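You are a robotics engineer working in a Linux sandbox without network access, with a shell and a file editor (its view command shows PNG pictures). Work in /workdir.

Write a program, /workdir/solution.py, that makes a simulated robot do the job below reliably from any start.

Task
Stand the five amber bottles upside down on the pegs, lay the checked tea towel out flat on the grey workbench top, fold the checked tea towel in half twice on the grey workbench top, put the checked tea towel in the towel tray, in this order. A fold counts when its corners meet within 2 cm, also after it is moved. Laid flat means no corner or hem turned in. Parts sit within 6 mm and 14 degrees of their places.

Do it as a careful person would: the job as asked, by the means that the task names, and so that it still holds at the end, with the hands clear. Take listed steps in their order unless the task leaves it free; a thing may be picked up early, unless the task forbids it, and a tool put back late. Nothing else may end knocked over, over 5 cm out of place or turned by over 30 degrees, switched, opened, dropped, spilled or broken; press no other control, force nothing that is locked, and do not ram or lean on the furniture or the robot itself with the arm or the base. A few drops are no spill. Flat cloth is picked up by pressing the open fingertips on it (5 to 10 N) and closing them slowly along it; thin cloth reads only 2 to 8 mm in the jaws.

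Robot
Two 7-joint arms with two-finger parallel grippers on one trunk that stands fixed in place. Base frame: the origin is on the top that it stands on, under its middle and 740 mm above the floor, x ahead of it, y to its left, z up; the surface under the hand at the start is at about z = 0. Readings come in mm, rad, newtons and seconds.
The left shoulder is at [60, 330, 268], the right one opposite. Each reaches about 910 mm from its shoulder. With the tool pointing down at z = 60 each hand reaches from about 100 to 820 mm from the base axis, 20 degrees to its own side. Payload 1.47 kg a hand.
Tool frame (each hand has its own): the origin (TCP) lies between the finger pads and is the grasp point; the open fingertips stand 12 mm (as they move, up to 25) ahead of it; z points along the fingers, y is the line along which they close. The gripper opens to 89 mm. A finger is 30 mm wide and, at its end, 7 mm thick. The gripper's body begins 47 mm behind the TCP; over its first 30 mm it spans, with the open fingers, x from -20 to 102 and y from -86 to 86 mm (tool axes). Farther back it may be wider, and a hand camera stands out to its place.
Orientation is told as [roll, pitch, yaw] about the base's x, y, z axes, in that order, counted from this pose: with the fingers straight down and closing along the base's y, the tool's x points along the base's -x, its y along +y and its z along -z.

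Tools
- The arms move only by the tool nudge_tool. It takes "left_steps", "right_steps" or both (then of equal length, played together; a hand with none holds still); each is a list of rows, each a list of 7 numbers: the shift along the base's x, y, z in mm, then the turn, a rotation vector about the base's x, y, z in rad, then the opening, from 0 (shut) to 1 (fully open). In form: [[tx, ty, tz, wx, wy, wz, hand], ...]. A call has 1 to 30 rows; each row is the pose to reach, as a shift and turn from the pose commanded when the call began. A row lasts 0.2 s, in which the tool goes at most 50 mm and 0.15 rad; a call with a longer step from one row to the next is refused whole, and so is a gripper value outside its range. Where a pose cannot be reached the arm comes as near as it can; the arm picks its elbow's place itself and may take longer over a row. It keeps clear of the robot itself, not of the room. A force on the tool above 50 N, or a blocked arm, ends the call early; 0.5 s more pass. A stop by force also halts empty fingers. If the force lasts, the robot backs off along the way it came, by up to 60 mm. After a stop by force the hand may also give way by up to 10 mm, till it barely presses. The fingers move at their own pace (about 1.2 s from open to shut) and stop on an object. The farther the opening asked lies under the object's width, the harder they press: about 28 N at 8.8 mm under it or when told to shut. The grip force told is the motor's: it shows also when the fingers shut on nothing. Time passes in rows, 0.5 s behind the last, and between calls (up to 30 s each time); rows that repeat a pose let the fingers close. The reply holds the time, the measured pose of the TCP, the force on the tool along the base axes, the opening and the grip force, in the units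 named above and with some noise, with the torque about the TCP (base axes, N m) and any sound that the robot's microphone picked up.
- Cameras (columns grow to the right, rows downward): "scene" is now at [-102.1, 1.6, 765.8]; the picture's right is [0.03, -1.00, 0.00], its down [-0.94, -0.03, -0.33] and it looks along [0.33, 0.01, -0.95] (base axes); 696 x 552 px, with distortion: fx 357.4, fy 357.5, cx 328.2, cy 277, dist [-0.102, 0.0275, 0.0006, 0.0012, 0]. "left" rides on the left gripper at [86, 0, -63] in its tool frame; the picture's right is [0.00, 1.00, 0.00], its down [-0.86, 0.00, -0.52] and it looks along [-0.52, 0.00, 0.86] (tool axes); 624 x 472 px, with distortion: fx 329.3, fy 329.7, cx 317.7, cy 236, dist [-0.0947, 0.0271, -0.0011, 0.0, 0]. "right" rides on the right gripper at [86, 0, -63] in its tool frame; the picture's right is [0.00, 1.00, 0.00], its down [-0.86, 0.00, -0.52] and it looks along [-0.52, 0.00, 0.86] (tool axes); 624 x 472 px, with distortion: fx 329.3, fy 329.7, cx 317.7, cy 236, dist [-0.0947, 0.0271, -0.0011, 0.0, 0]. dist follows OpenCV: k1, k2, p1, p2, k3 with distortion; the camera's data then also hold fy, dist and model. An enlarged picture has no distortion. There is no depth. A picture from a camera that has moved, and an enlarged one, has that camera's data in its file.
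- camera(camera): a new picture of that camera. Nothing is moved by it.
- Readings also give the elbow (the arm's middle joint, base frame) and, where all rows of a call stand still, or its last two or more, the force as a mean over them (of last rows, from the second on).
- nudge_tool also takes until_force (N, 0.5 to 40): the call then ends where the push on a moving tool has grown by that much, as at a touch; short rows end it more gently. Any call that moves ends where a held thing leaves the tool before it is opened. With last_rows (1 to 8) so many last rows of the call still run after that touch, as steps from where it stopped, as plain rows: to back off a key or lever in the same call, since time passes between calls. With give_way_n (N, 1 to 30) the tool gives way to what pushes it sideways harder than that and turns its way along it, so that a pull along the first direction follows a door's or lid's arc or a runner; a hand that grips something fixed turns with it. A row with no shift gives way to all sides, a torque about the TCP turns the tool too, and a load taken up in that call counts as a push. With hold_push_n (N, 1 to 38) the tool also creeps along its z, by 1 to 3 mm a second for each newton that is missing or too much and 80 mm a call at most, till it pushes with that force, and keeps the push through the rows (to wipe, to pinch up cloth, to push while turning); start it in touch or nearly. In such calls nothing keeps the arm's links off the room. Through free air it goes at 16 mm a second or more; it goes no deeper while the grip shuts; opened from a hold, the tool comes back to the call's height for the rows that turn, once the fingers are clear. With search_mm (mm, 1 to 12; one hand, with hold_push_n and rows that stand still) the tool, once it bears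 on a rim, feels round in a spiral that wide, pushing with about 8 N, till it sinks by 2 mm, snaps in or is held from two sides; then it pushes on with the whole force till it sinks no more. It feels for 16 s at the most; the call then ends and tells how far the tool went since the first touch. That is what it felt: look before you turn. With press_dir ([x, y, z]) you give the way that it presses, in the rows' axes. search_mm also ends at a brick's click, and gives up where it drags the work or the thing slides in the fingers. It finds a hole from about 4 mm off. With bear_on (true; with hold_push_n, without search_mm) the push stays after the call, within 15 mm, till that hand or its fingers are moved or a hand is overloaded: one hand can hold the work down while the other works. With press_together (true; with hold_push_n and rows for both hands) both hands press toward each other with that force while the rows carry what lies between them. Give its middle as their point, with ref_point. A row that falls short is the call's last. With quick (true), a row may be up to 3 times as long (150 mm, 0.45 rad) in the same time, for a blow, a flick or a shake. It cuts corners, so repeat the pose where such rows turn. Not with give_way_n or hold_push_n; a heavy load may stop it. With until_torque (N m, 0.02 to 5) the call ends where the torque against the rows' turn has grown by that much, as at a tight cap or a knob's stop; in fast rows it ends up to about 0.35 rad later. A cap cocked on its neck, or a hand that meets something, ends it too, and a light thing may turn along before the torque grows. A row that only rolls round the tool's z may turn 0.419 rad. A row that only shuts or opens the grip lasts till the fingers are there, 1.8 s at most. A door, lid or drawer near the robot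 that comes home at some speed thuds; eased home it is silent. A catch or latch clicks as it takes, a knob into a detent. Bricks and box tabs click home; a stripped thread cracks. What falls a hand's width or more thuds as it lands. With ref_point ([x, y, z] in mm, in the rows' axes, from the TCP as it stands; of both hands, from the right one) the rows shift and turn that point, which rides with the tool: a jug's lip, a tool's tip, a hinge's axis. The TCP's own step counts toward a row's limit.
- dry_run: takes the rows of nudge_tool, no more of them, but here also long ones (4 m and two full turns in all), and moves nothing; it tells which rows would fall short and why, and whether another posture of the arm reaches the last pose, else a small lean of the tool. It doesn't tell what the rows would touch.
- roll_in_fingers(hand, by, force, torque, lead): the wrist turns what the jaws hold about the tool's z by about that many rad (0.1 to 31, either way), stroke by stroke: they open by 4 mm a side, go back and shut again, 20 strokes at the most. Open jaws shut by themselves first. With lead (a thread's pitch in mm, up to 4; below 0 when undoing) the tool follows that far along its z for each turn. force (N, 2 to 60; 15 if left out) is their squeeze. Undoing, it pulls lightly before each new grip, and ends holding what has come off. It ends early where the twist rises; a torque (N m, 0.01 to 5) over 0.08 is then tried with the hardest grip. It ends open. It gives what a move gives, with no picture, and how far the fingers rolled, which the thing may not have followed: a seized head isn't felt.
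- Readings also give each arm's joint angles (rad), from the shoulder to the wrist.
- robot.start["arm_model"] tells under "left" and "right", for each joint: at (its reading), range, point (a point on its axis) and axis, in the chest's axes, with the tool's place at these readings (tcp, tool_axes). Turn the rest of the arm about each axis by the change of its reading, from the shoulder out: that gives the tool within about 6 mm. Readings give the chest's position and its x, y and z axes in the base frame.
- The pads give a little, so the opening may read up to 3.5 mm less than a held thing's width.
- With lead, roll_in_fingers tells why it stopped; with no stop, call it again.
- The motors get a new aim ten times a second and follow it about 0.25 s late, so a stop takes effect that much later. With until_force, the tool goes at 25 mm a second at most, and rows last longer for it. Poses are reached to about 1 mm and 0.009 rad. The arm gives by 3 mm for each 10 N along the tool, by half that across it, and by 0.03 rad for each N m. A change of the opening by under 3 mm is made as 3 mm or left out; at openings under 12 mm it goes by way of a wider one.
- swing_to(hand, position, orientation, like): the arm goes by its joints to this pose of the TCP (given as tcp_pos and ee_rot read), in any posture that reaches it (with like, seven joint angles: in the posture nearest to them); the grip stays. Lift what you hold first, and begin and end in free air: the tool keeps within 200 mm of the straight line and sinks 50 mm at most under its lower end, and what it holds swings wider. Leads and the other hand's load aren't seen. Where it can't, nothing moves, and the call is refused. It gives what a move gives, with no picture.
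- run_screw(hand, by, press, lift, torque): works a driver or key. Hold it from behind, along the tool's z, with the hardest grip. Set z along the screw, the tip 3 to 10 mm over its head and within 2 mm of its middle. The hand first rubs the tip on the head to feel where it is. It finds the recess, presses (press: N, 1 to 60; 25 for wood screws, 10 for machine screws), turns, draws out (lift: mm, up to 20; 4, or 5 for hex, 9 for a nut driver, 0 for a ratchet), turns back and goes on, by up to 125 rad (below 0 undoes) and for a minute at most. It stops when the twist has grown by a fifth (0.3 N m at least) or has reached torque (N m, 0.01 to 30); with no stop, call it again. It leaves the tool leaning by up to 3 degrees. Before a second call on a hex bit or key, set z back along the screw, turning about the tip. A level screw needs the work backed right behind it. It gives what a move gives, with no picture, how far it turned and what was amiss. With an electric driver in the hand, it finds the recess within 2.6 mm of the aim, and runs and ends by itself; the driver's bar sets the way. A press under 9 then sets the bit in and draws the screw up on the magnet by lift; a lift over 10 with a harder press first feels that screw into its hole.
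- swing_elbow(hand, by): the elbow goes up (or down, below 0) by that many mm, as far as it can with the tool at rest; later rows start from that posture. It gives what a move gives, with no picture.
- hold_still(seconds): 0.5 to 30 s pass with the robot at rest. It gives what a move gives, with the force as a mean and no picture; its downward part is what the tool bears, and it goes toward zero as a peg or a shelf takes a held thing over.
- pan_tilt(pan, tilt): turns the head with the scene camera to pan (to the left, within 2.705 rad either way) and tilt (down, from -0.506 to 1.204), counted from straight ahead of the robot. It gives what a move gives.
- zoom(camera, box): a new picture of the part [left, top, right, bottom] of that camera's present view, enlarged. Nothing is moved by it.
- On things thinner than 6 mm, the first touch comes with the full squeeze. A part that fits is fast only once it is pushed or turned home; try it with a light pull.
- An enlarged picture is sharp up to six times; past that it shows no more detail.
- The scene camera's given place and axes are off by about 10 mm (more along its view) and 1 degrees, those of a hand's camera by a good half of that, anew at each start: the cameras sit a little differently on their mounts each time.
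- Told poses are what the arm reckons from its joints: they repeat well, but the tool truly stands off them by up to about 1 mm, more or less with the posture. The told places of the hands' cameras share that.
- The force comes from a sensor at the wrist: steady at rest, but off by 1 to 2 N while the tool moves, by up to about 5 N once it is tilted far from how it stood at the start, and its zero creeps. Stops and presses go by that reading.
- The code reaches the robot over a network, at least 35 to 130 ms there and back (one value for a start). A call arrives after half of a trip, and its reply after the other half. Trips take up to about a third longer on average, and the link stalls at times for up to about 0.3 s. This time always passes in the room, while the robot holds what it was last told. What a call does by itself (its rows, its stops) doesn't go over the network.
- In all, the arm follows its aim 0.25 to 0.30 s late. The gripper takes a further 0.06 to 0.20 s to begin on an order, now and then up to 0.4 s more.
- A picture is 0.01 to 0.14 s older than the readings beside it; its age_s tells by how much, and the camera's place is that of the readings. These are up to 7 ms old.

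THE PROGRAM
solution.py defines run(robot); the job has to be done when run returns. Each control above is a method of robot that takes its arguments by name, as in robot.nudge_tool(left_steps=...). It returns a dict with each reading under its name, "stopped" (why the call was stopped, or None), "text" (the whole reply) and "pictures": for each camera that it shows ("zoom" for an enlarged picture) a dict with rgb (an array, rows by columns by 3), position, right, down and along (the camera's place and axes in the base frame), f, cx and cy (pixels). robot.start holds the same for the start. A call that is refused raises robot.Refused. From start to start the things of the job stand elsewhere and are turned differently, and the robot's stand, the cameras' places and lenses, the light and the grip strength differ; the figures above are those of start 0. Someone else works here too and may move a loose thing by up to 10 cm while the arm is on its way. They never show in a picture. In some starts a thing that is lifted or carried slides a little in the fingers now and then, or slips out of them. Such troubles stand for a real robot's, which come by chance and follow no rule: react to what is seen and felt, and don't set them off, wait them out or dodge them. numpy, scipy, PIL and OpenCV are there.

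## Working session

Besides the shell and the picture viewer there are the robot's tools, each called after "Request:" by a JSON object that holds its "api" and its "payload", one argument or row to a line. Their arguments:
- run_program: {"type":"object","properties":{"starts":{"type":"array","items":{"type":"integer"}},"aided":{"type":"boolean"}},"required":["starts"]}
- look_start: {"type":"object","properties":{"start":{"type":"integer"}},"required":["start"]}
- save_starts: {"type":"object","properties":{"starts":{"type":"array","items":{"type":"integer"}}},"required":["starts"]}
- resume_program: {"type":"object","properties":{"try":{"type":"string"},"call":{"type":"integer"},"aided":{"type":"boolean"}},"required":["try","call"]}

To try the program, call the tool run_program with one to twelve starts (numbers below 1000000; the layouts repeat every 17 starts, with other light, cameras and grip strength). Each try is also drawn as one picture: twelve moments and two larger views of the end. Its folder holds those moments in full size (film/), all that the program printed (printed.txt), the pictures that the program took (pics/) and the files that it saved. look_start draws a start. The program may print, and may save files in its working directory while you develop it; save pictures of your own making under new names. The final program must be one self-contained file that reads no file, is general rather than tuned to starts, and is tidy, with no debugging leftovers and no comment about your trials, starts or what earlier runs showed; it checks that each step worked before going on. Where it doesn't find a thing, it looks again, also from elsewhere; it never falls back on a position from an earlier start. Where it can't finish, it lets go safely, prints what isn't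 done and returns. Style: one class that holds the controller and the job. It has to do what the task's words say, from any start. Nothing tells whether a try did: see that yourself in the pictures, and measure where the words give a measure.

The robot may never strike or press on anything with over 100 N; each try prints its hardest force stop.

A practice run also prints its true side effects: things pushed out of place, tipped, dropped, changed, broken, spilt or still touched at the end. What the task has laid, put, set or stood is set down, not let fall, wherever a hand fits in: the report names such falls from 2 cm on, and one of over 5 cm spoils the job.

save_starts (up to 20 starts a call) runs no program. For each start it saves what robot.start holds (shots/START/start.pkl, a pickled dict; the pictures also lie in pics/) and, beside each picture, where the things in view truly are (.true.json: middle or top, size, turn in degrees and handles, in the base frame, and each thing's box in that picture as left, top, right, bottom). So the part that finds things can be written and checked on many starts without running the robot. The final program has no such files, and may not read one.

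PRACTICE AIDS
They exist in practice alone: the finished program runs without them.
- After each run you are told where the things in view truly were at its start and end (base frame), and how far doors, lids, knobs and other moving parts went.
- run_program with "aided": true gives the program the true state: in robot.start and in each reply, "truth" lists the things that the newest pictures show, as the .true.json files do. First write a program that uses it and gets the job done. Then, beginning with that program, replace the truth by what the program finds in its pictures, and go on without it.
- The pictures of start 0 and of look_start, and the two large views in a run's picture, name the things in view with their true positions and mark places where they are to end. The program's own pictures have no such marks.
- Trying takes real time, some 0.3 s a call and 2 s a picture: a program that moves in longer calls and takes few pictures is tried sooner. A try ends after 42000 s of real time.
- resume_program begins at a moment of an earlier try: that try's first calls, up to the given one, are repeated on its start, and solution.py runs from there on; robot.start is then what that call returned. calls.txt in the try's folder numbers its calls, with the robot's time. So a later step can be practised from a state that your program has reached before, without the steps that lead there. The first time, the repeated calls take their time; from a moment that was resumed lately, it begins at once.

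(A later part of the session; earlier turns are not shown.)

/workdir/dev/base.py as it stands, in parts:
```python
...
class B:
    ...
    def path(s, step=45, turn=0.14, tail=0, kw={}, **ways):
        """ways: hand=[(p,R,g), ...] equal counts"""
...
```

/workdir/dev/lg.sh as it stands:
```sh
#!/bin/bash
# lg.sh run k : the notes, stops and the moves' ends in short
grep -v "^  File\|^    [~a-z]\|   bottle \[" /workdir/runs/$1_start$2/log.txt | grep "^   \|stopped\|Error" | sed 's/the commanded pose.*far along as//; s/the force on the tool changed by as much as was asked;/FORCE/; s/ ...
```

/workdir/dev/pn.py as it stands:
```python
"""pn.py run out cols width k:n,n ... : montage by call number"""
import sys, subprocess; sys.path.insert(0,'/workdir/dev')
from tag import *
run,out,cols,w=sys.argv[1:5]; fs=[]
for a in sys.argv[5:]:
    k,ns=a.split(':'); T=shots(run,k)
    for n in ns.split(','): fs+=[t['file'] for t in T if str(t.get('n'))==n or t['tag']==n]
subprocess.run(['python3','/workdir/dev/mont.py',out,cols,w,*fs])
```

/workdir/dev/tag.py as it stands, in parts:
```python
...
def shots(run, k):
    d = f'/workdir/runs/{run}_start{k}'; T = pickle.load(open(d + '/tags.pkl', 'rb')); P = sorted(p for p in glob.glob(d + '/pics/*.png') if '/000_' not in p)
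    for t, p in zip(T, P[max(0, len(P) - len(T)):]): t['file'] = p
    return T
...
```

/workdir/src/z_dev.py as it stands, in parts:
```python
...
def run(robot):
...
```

```bash
cd /workdir && for k in 13 9 5 3 2 7 12 0 1 8 11 14; do echo == $k; dev/lg.sh 020 $k 170; done
```

```text
== 13
   variant P2 2
   T scene [[270, -32, 1], [325, 89, 2], [210, 199, 1], [190, 66, 1]] 0.27 79.0 88.7 88.7
   T heap [[270, -32, 1], [325, 89, 2], [210, 199, 1], [190, 66, 1]] 0.27 79.0 88.7 88.7
   T tip [[589, -94, 234], [392, -13, 1], [393, 186, 1], [478, -47, 9]] 0.26 274.0 88.7 10.1
   trail 322.59
#22 stretch nudge t=45.4 r40 stopped in row 8 (right hand): FORCE  t l[417.6, 307.1, 395.2][0.009, 0.009, 0.4] F[-0.1, -3.1, -0.4] w2.9
   diagonal 449.64
   T laid [[497, -54, 50], [348, 261, 1], [476, 402, 71], [285, 102, 1]] 0.46 88.0 2.9 10.4
   side 267.73
   T laid [[497, -55, 50], [333, 247, 1], [532, 426, 5], [279, 98, 1]] 0.55 88.0 54.3 10.4
   side 270.8
#33 stretch nudge t=67.8 r11 stopped in row 3 (right hand): FORCE  t l[538.4, 174.9, 436.0][-0.03, -0.033, 0.448] F[-0.4, -1.8, -0.5] w3.2
   short 200.53
   T rough [[154, -52, 3], [539, -70, 6], [555, 240, -7], [124, 141, 1]] 0.88 26.0 60.0 60.4
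   P above [[154, -53, 1], [543, -69, 6], [554, 240, -7], [124, 141, 1]] 80.4 80.0
   P scooped [[154, -53, 1], [538, -69, 16], [546, 237, 28], [124, 141, 1]] 80.4 80.0
#53 take_hem nudge t=106.0 r11 stopped in row 3 (left hand): FORCE  th l[540.0, 206.9, 50.1][-0.499, 0.0, -1.571] F[-0.9, -0.9, -0.7] w2.1
   stretched [2.6, -3.5]
   P gripped [[154, -53, 1], [529, -68, 42], [543, 232, 58], [130, 144, 1]] 2.1 2.1
   T hang [[600, -49, 5], [534, -82, 447], [526, 215, 467], [567, 237, 18]] 0.08 467.0 2.1 2.1
   T drawn [[515, -51, 6], [121, -81, 42], [128, 218, 60], [443, 224, 1]] 0.81 60.0 2.1 2.1
   T flat [[515, -51, 6], [94, -82, 1], [68, 227, 2], [443, 224, 1]] 0.89 27.0 22.0 22.0
   T fold1 [[529, 175, 5], [521, 164, 2], [208, 161, 8], [218, 169, 18]] 0.51 18.0 56.4 56.0
   P above [[555, 171, 5], [547, 164, 2], [232, 161, 8], [244, 168, 17]] 79.6 80.4
   P scooped [[546, 170, 27], [540, 163, 18], [232, 161, 8], [244, 168, 17]] 79.6 80.4
#94 take_hem nudge t=188.2 r11 stopped in row 3 (right hand): FORCE  t l[540.7, 139.1, 53.4][-0.508, -0.127, -1.496] F[-0.5, -1.2, -0.2] w2.9
   stretched [0.9, -1.0]
   P gripped [[534, 170, 54], [534, 164, 40], [237, 160, 9], [249, 166, 17]] 2.9 2.9
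   T lower [[552, 168, 165], [560, 163, 152], [338, 160, 8], [351, 166, 17]] 0.36 165.0 2.9 2.9
   depth 18.29
   P flip [[410, 166, 110], [420, 160, 100], [339, 160, 8], [351, 166, 17]] 2.9 2.9
   T lower [[410, 166, 110], [420, 160, 100], [339, 160, 8], [351, 166, 17]] 0.27 111.0 2.9 2.9
   P over [[353, 165, 36], [364, 160, 27], [339, 162, 9], [351, 170, 15]] 2.9 2.9
   T fold2 [[337, 169, 8], [355, 163, 10], [339, 162, 7], [350, 173, 9]] 0.27 25.0 21.7 21.7
   SPREAD 19.08
   P above [[394, 169, 8], [413, 164, 10], [397, 163, 7], [407, 174, 9]] 80.0 80.0
   P scooped [[394, 169, 8], [413, 164, 10], [397, 163, 7], [407, 174, 9]] 80.0 80.0
#129 take_hem nudge t=238.2 r13 stopped in row 3 (left hand): FORCE  th l[540.2, 142.0, 50.4][-0.501, -0.139, -1.494] F[-0.5, -0.5, -0.4] w4.8
   stretched [2.5, -2.4]
   P gripped [[404, 172, 9], [426, 167, 9], [402, 165, 7], [412, 177, 8]] 4.8 8.7
   T hang3 [[264, 538, 53], [251, 534, 78], [276, 532, 43], [263, 542, 57]] 0.07 210.0 4.4 9.1
   P down [[307, 541, 7], [327, 537, 11], [318, 536, 5], [314, 544, 8]] 4.4 9.1
   T tray [[307, 541, 7], [327, 537, 11], [318, 536, 5], [314, 544, 8]] 0.27 22.0 21.7 22.0
   SPREAD 20.78
== 9
   variant P3 2
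   T scene [[270, -32, 1], [325, 89, 2], [210, 199, 1], [190, 66, 1]] 0.27 79.0 88.9 88.9
   T heap [[270, -32, 1], [325, 89, 2], [210, 199, 1], [190, 66, 1]] 0.27 79.0 88.9 88.9
   T tip [[584, -106, 236], [368, -111, 7], [373, 151, 1], [489, -1, 18]] 0.31 277.0 88.9 2.8
   trail 317.83
#22 stretch nudge t=52.7 r33 stopped in row 7 (left hand): FORCE  th l[417.9, 286.4, 395.6][0.003, 0.003, 0.4] F[-0.1, -2.8, -0.1] w2.4
   diagonal 438.83
   T laid [[492, -56, 58], [293, 219, 1], [478, 383, 71], [287, 86, 1]] 0.48 93.0 2.4 2.8
   side 255.81
   T laid [[491, -62, 52], [292, 211, 1], [506, 399, 16], [281, 77, 1]] 0.55 93.0 54.2 2.8
   side 256.95
#33 stretch nudge t=76.5 r19 stopped in row 5 (left hand): FORCE  th l[538.2, 173.1, 436.0][-0.047, -0.037, 0.448] F[0.0, -2.1, -0.3] w2.4
   short 225.35
   T rough [[141, -85, 1], [552, -55, 2], [519, 255, 9], [103, 188, 1]] 0.94 28.0 60.5 59.8
   P above [[138, -84, 1], [553, -58, 1], [542, 250, 9], [102, 191, 1]] 80.1 80.5
   P scooped [[138, -84, 1], [545, -57, 23], [534, 250, 18], [102, 191, 1]] 80.1 80.5
#53 take_hem nudge t=114.5 r17 stopped in row 3 (left hand): FORCE  th l[540.3, 224.4, 51.9][-0.496, -0.005, -1.571] F[-0.2, -1.8, -0.3] w2.1
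   stretched [4.1, -3.4]
   P gripped [[138, -84, 1], [535, -61, 46], [526, 254, 40], [102, 191, 1]] 2.1 2.1
   T hang [[566, -121, 7], [531, -103, 456], [531, 204, 443], [575, 182, -4]] 0.08 458.0 2.1 2.1
   T drawn [[534, -133, 2], [127, -102, 51], [117, 206, 43], [552, 178, 0]] 0.95 51.0 2.1 2.1
   T flat [[534, -133, 2], [78, -105, 1], [97, 208, 1], [552, 178, 0]] 1.0 4.0 22.0 22.0
   T fold1 [[522, 161, 4], [518, 153, 2], [204, 147, 4], [208, 159, 3]] 0.5 17.0 56.3 56.3
   P above [[552, 158, 4], [549, 150, 2], [234, 153, 4], [238, 164, 3]] 80.5 80.5
   P scooped [[544, 157, 26], [541, 149, 20], [234, 153, 4], [238, 164, 3]] 80.5 80.5
#94 take_hem nudge t=197.3 r15 stopped in row 3 (left hand): FORCE  th l[539.7, 127.0, 51.9][-0.51, -0.131, -1.496] F[-0.1, -1.6, -0.4] w2.8
   stretched [1.4, -0.8]
   P gripped [[535, 158, 49], [535, 151, 41], [238, 147, 4], [243, 158, 3]] 2.8 2.8
   T lower [[555, 156, 162], [561, 150, 156], [340, 150, 4], [345, 161, 3]] 0.36 163.0 2.8 2.8
   depth 18.6
   P flip [[413, 159, 108], [417, 152, 103], [340, 150, 4], [345, 161, 3]] 2.8 2.8
   T lower [[413, 159, 108], [417, 152, 103], [340, 150, 4], [345, 161, 3]] 0.26 112.0 2.8 2.8
   P over [[354, 159, 34], [360, 152, 31], [338, 150, 4], [343, 161, 3]] 2.8 2.8
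   T fold2 [[335, 161, 2], [349, 155, 6], [338, 151, 1], [343, 162, 2]] 0.27 18.0 21.7 21.7
   SPREAD 15.75
   P above [[398, 161, 2], [411, 156, 6], [401, 151, 1], [405, 162, 2]] 80.1 79.4
   P scooped [[397, 161, 2], [411, 156, 6], [400, 151, 1], [405, 162, 2]] 80.1 79.4
#129 take_hem nudge t=250.0 r14 stopped in row 3 (right hand): FORCE  t l[540.8, 129.7, 52.0][-0.51, -0.129, -1.499] F[-0.3, -2.0, -0.3] w3.8
   stretched [0.7, -0.5]
   P gripped [[406, 161, 2], [425, 159, 6], [407, 150, 2], [412, 161, 1]] 3.8 4.5
   T hang3 [[268, 530, 57], [263, 528, 80], [280, 521, 55], [269, 528, 57]] 0.06 213.0 3.8 4.5
   P down [[305, 528, 6], [325, 529, 10], [316, 519, 5], [308, 526, 5]] 3.8 4.5
   T tray [[305, 528, 6], [325, 528, 10], [315, 519, 5], [307, 526, 5]] 0.27 20.0 22.0 22.4
   SPREAD 20.4
== 5
   variant P4 2
   T scene [[270, -32, 1], [325, 89, 2], [210, 199, 1], [190, 66, 1]] 0.27 79.0 88.8 88.8
   T heap [[270, -32, 1], [325, 89, 2], [210, 199, 1], [190, 66, 1]] 0.27 79.0 88.8 88.8
   T tip [[579, -103, 249], [413, 3, 1], [378, 116, 10], [538, -90, 96]] 0.22 274.0 88.8 3.2
   trail 289.52
#22 stretch nudge t=49.6 r22 stopped in row 5 (right hand): FORCE  t l[417.5, 274.0, 395.4][0.009, 0.009, 0.401] F[-0.5, -2.6, -0.3] w2.5
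   diagonal 415.84
   T laid [[482, -54, 63], [300, 241, 24], [476, 369, 84], [338, 34, 1]] 0.4 97.0 2.5 3.2
   side 179.79
   T laid [[483, -52, 63], [298, 243, 25], [475, 369, 83], [336, 34, 1]] 0.41 97.0 2.5 3.2
   side 181.24
   T laid [[481, -54, 63], [298, 245, 26], [475, 369, 83], [336, 35, 1]] 0.4 96.0 2.5 3.2
   side 181.08
   T laid [[481, -54, 63], [301, 240, 18], [473, 377, 6], [333, 29, 1]] 0.41 90.0 53.5 3.2
   side 180.66
== 3
   variant P5 2
   T scene [[270, -32, 1], [325, 89, 2], [210, 199, 1], [190, 66, 1]] 0.27 79.0 88.9 88.9
   T heap [[270, -32, 1], [325, 89, 2], [210, 199, 1], [190, 66, 1]] 0.27 79.0 88.9 88.9
   T tip [[579, -93, 248], [460, 32, 1], [365, 67, 3], [519, -78, 94]] 0.19 282.0 88.9 2.9
   trail 262.44
#22 stretch nudge t=46.2 r39 stopped in row 6 (left hand): FORCE  th l[418.1, 286.2, 395.9][0.0, 0.004, 0.405] F[0.2, -2.8, 0.0] w2.9
   diagonal 428.02
   T laid [[482, -51, 64], [320, 245, 1], [471, 378, 67], [329, 4, 1]] 0.37 99.0 2.9 2.9
   side 174.36
   T laid [[480, -51, 63], [318, 246, 1], [471, 378, 68], [328, 4, 1]] 0.37 98.0 2.9 2.9
   side 173.13
   T laid [[481, -50, 63], [319, 246, 1], [472, 377, 68], [329, 4, 1]] 0.37 98.0 2.9 2.9
   side 172.81
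   T laid [[481, -50, 63], [322, 241, 1], [454, 371, 5], [326, -4, 1]] 0.38 98.0 53.9 2.9
   side 173.16
== 2
   variant P2 4
   T scene [[270, -32, 1], [325, 89, 2], [211, 198, 1], [190, 63, 1]] 0.27 79.0 88.8 88.8
   T heap [[270, -32, 1], [325, 89, 2], [211, 198, 1], [190, 63, 1]] 0.27 79.0 88.8 88.8
   T tip [[581, -85, 240], [447, -11, 4], [413, 75, 1], [576, -100, 84]] 0.17 274.0 88.8 3.1
   trail 221.32
#22 stretch nudge t=53.3 r18 stopped in row 4 (left hand): FORCE  th l[417.6, 283.9, 395.9][0.002, 0.007, 0.396] F[-0.6, -4.7, -0.1] w2.1
   diagonal 396.54
   T laid [[482, -24, 50], [366, 238, 22], [488, 429, 72], [339, 76, 1]] 0.39 92.0 2.1 2.7
   side 181.25
   T laid [[484, -24, 51], [364, 234, 20], [490, 427, 73], [339, 74, 1]] 0.39 93.0 2.1 2.7
   side 182.01
   T laid [[482, -23, 51], [363, 234, 20], [489, 427, 72], [339, 74, 1]] 0.39 93.0 2.1 2.7
   side 179.88
   T laid [[482, -24, 51], [364, 229, 10], [467, 419, 5], [336, 66, 1]] 0.41 86.0 54.4 2.7
   side 178.65
== 7
   variant P3 4
   T scene [[270, -32, 1], [325, 89, 2], [210, 199, 1], [190, 66, 1]] 0.27 79.0 88.8 88.8
   T heap [[270, -32, 1], [325, 89, 2], [210, 199, 1], [190, 66, 1]] 0.27 79.0 88.8 88.8
   T tip [[571, -106, 246], [421, 5, 1], [420, 82, 1], [557, -98, 90]] 0.18 269.0 88.8 2.8
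   trail 229.98
#22 stretch nudge t=48.0 r15 stopped in row 3 (left hand): FORCE  th l[417.4, 270.1, 395.7][0.003, 0.005, 0.398] F[0.1, -4.2, 0.1] w2.0
   diagonal 390.62
   T laid [[481, -46, 62], [340, 201, 2], [424, 461, 5], [333, 150, 2]] 0.43 84.0 2.0 2.8
   side 252.82
   T laid [[482, -47, 62], [344, 197, 2], [435, 437, 5], [326, 139, 2]] 0.51 83.0 53.6 2.8
   side 250.06
#33 stretch nudge t=74.8 r16 stopped in row 6 (right hand): FORCE  t l[537.9, 184.9, 436.4][-0.033, -0.031, 0.441] F[-0.2, -2.0, 0.1] w2.4
   short 235.64
   T rough [[113, -93, 7], [554, -28, 1], [491, 234, 45], [92, 207, 1]] 0.91 45.0 59.6 60.4
== 12
   variant P4 4
   T scene [[270, -32, 1], [325, 89, 2], [210, 199, 1], [190, 66, 1]] 0.27 79.0 88.8 88.8
   T heap [[270, -32, 1], [325, 89, 2], [210, 199, 1], [190, 66, 1]] 0.27 79.0 88.8 88.8
   T tip [[574, -97, 244], [438, 61, 1], [409, 85, 1], [547, -89, 119]] 0.21 276.0 88.8 3.2
   trail 245.4
#22 stretch nudge t=48.2 r15 stopped in row 2 (right hand): FORCE  t l[417.7, 254.6, 398.3][0.0, 0.002, 0.384] F[-0.8, -4.9, 0.3] w3.2
   diagonal 374.6
   T laid [[478, -32, 60], [405, 304, 5], [475, 351, 66], [356, -25, 1]] 0.35 92.0 3.2 3.2
   side 135.7
   T laid [[476, -29, 59], [403, 305, 5], [474, 348, 69], [337, -24, 1]] 0.37 92.0 3.2 3.2
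   side 150.7
   T laid [[474, -30, 61], [404, 305, 5], [474, 348, 68], [331, -23, 1]] 0.38 93.0 3.2 3.2
   side 155.24
   T laid [[474, -30, 61], [408, 294, 5], [476, 360, 5], [332, -27, 1]] 0.4 93.0 54.1 3.2
   side 154.18
== 0
   variant P5 4
   T scene [[270, -31, 1], [325, 90, 2], [213, 196, 16], [191, 89, 1]] 0.26 80.0 88.8 88.8
   T heap [[270, -31, 1], [325, 90, 2], [213, 196, 16], [191, 89, 1]] 0.26 80.0 88.8 88.8
   T tip [[581, -152, 242], [437, -93, 1], [382, 42, 4], [514, -120, 34]] 0.15 270.0 88.8 3.5
   trail 262.02
#21 together nudge t=51.0 r15 stopped in row 3 (left hand): the held thing left the tool; the commanded pose is now the measured one l[399.9, 25.7, 115.8][-0.005, 0.004, 
           ~~~~~~~~~~^^
                                     ~~~~~~~~~~~~~~~~~~~~^^
RuntimeError: a move ended early: stopped in row 3 (left hand): the held thing left the tool; the commanded pose is now the measured one
== 1
   variant P2 2
   T scene [[270, -131, 1], [324, -11, 2], [210, 95, 1], [187, -40, 6]] 0.25 81.0 88.7 88.7
   T heap [[270, -131, 1], [324, -11, 2], [210, 95, 1], [187, -40, 6]] 0.25 81.0 88.7 88.7
   T tip [[577, -219, 251], [427, -116, 1], [372, -84, 2], [519, -195, 103]] 0.17 280.0 88.7 3.2
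   trail 241.58
#22 stretch nudge t=47.4 r23 stopped in row 5 (right hand): FORCE  t l[418.8, 155.2, 396.2][0.005, 0.004, 0.401] F[-0.4, -3.2, 0.1] w2.9
   diagonal 416.82
   T laid [[479, -173, 66], [299, 108, 24], [476, 250, 74], [372, -100, 1]] 0.39 95.0 2.9 3.5
   side 144.92
   T laid [[480, -172, 66], [296, 108, 24], [476, 249, 73], [363, -101, 1]] 0.4 95.0 2.9 3.5
   side 151.51
   T laid [[479, -172, 66], [297, 109, 25], [475, 248, 74], [362, -101, 1]] 0.4 95.0 2.9 3.5
   side 151.51
   T laid [[479, -172, 66], [303, 105, 21], [478, 263, 1], [338, -104, 1]] 0.41 95.0 54.5 3.2
   side 169.5
== 8
   variant P3 2
   T scene [[270, -132, 1], [325, -11, 2], [210, 99, 1], [189, -33, 1]] 0.27 79.0 88.8 88.8
   T heap [[270, -132, 1], [325, -11, 2], [210, 99, 1], [189, -33, 1]] 0.27 79.0 88.8 88.8
   T tip [[575, -204, 251], [421, -80, 1], [346, 32, 3], [537, -200, 91]] 0.21 267.0 88.8 3.2
   trail 323.5
#22 stretch nudge t=45.8 r20 stopped in row 4 (left hand): FORCE  th l[417.4, 167.1, 394.3][0.014, 0.012, 0.401] F[-0.4, -2.4, 0.0] w3.2
   diagonal 404.05
   T laid [[478, -152, 65], [292, 157, 15], [477, 263, 71], [375, -90, 1]] 0.4 93.0 3.2 3.2
   side 136.19
   T laid [[477, -151, 65], [290, 156, 16], [477, 262, 72], [367, -93, 1]] 0.4 94.0 3.2 3.2
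   side 139.86
   T laid [[478, -151, 65], [288, 159, 23], [478, 262, 71], [367, -92, 1]] 0.4 93.0 3.2 3.2
   side 141.06
   T laid [[477, -151, 66], [294, 157, 21], [521, 279, 17], [366, -95, 1]] 0.44 88.0 54.0 3.2
   side 140.29
== 11
   variant P4 2
   T scene [[270, -132, 1], [325, -11, 2], [210, 98, 1], [189, -33, 1]] 0.27 80.0 88.8 88.8
   T heap [[270, -132, 1], [325, -11, 2], [210, 98, 1], [189, -33, 1]] 0.27 80.0 88.8 88.8
   T tip [[580, -189, 249], [422, -72, 3], [396, 55, 1], [532, -166, 115]] 0.22 277.0 88.8 3.2
   trail 296.39
#22 stretch nudge t=45.6 r29 stopped in row 6 (left hand): FORCE  th l[417.4, 195.5, 394.9][0.007, 0.014, 0.4] F[-0.1, -2.9, -0.3] w2.4
   diagonal 429.23
   T laid [[484, -147, 64], [345, 141, 25], [476, 290, 69], [356, -66, 1]] 0.39 92.0 2.4 3.2
   side 164.05
   T laid [[483, -146, 62], [344, 144, 26], [475, 289, 69], [355, -63, 1]] 0.39 91.0 2.4 3.2
   side 164.3
   T laid [[483, -145, 64], [343, 144, 26], [475, 289, 69], [356, -63, 1]] 0.39 92.0 2.4 3.2
   side 163.77
   T laid [[483, -145, 64], [348, 139, 23], [520, 294, 1], [354, -68, 1]] 0.42 92.0 54.0 3.2
   side 162.91
== 14
   variant P5 2
   T scene [[270, -132, 1], [325, -11, 2], [210, 99, 1], [189, -33, 1]] 0.27 79.0 88.8 88.8
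   T heap [[270, -132, 1], [325, -11, 2], [210, 99, 1], [189, -33, 1]] 0.27 79.0 88.8 88.8
   T tip [[579, -205, 240], [435, -137, 2], [396, 63, 1], [552, -170, 61]] 0.21 272.0 88.8 2.4
   trail 308.23
#22 stretch nudge t=49.1 r33 stopped in row 7 (left hand): FORCE  th l[418.0, 195.8, 394.9][0.009, 0.005, 0.407] F[-0.2, -2.5, -0.4] w3.3
   diagonal 441.14
   T laid [[484, -158, 55], [267, 120, 3], [477, 291, 72], [338, -53, 1]] 0.45 85.0 2.7 2.7
   side 187.77
   T laid [[484, -157, 55], [265, 119, 3], [477, 290, 72], [336, -55, 1]] 0.46 85.0 2.7 2.7
   side 187.68
   T laid [[484, -158, 55], [267, 121, 3], [478, 291, 72], [336, -54, 1]] 0.45 85.0 2.7 2.7
   side 188.77
   T laid [[483, -162, 55], [271, 118, 3], [491, 292, 2], [335, -61, 1]] 0.48 87.0 54.0 2.7
   side 187.14
```

```bash
cd /workdir && for r in 017 018; do for d in runs/${r}_start*; do k=${d##*start}; echo == $r $k $(grep -h "diagonal [0-9]\|   side\|   short\|   trail" $d/log.txt | tr '\n' ' '); done; done; python3 dev/pn.py 020 /tmp/a.png 6 330 5:tip,laid 3:tip,laid 2:tip,laid; cat dev/tag.py dev/mont.py
```

```text
== 017 0 diagonal 499.14 side 216.52 side 214.93 side 214.87 side 209.1
== 017 1 diagonal 503.22 side 216.07 side 222.58 side 223.67 side 218.44
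== 017 11 diagonal 520.94 side 231.93 side 230.29 side 232.37 side 210.61
== 017 12
== 017 13 diagonal 495.92 side 218.64 side 216.87 side 217.63 side 285.22
== 017 14 diagonal 492.23 side 212.91 side 210.03 side 207.43 side 200.85
== 017 2 diagonal 514.64 side 241.87 side 238.9 side 238.98 side 231.89
== 017 3
== 017 5 diagonal 507.72 side 239.4 side 239.96 side 239.34 side 237.55
== 017 7
== 017 8 diagonal 481.72 side 220.32 side 221.88 side 223.2 side 218.77
== 017 9
== 018 0
== 018 1
== 018 11 diagonal 444.93 side 284.1 side 282.94 short 260.56
== 018 12
== 018 13
== 018 14
== 018 2
== 018 3 diagonal 447.02 side 291.45 side 292.06 short 261.55
== 018 5
== 018 7
== 018 8
== 018 9
"""tag.py run tags(comma) out cols width starts... : montage"""
import sys, glob, pickle, subprocess, numpy as np
from PIL import Image
def shots(run, k):
    d = f'/workdir/runs/{run}_start{k}'; T = pickle.load(open(d + '/tags.pkl', 'rb')); P = sorted(p for p in glob.glob(d + '/pics/*.png') if '/000_' not in p)
    for t, p in zip(T, P[max(0, len(P) - len(T)):]): t['file'] = p
    return T
def load(t): return dict(t['pic'], rgb=np.array(Image.open(t['file']).convert('RGB')))
if __name__ == '__main__':
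    run, tags, out, cols, w = sys.argv[1:6]; fs = []
    for tag in tags.split(','):
        for k in sys.argv[6:]: fs += [t['file'] for t in shots(run, k) if t['tag'] == tag][-1:]
    subprocess.run(['python3', '/workdir/dev/mont.py', out, cols, w, *fs])
def byn(run, k, n): return [t for t in shots(run, k) if t.get('n') == n][0]
import sys
from PIL import Image, ImageDraw
out, cols, w = sys.argv[1], int(sys.argv[2]), int(sys.argv[3]); fs = sys.argv[4:]
ims = [Image.open(f).convert('RGB') for f in fs]
ims = [i.resize((w, int(i.height * w / i.width)), Image.LANCZOS) for i in ims]
h = max(i.height for i in ims); rows = (len(ims) + cols - 1) // cols
M = Image.new('RGB', (w * cols, h * rows))
for k, (i, f) in enumerate(zip(ims, fs)):
    ImageDraw.Draw(i).text((3, 3), '/'.join(f.split('/')[-3:]).replace('pics/', '').replace('runs/', '').replace('.png', ''), fill='yellow', font_size=13, stroke_width=1, stroke_fill='black'); M.paste(i, ((k % cols) * w, (k // cols) * h))
M.save(out)
```

```bash
cd /workdir && python3 - <<'E'
import sys,subprocess; sys.path.insert(0,'dev')
from tag import *
fs=[]
for k in [13,9,5,3,2,7,12,1,8,11,14]:
    T=shots('020',k); fs+=[[t['file'] for t in T if t['tag']=='tip'][0],[t['file'] for t in T if t['tag']=='laid'][-1]]
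subprocess.run(['python3','dev/mont.py','/tmp/a.png','6','320',*fs])
E
```

```text
(no output)
```

View /tmp/a.png

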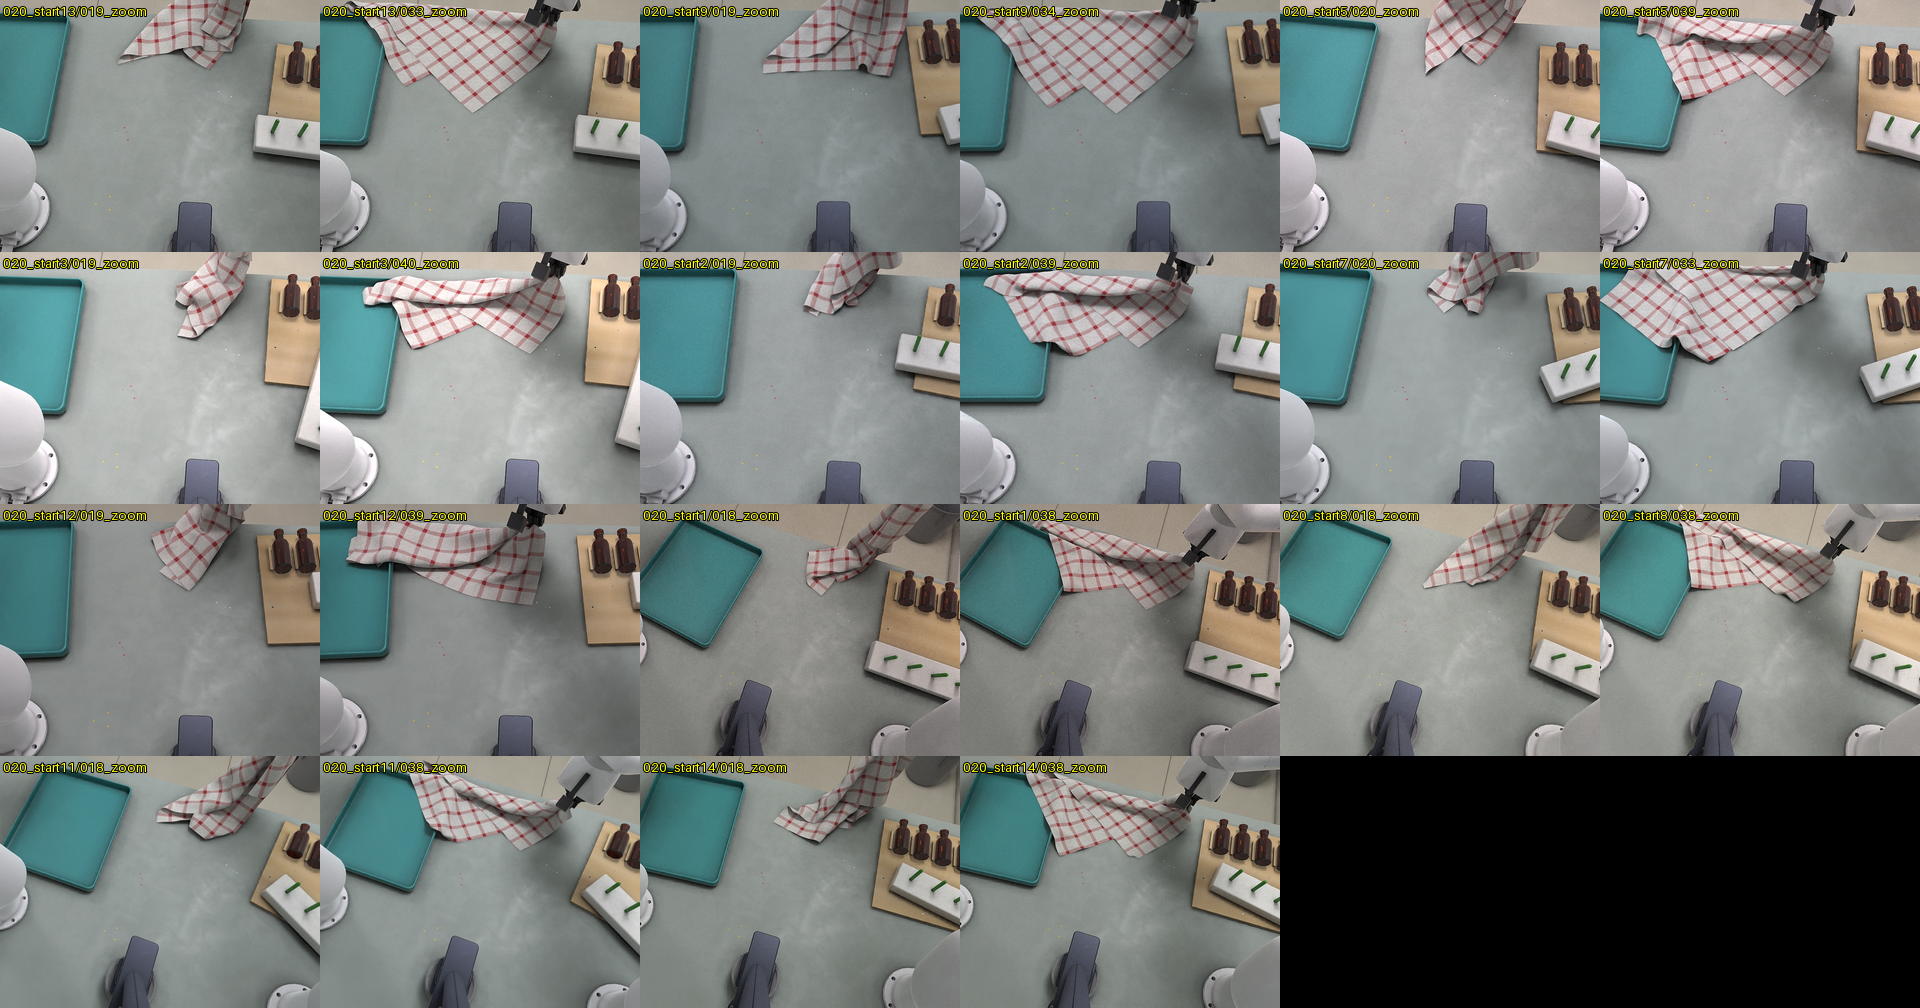

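```bash
cd /workdir && python3 dev/pn.py 020 /tmp/a.png 5 380 13:rough,flat,fold1,fold2,tray 9:rough,flat,fold1,fold2,tray 7:rough 13:stack 9:stack
```

```text
(no output)
```

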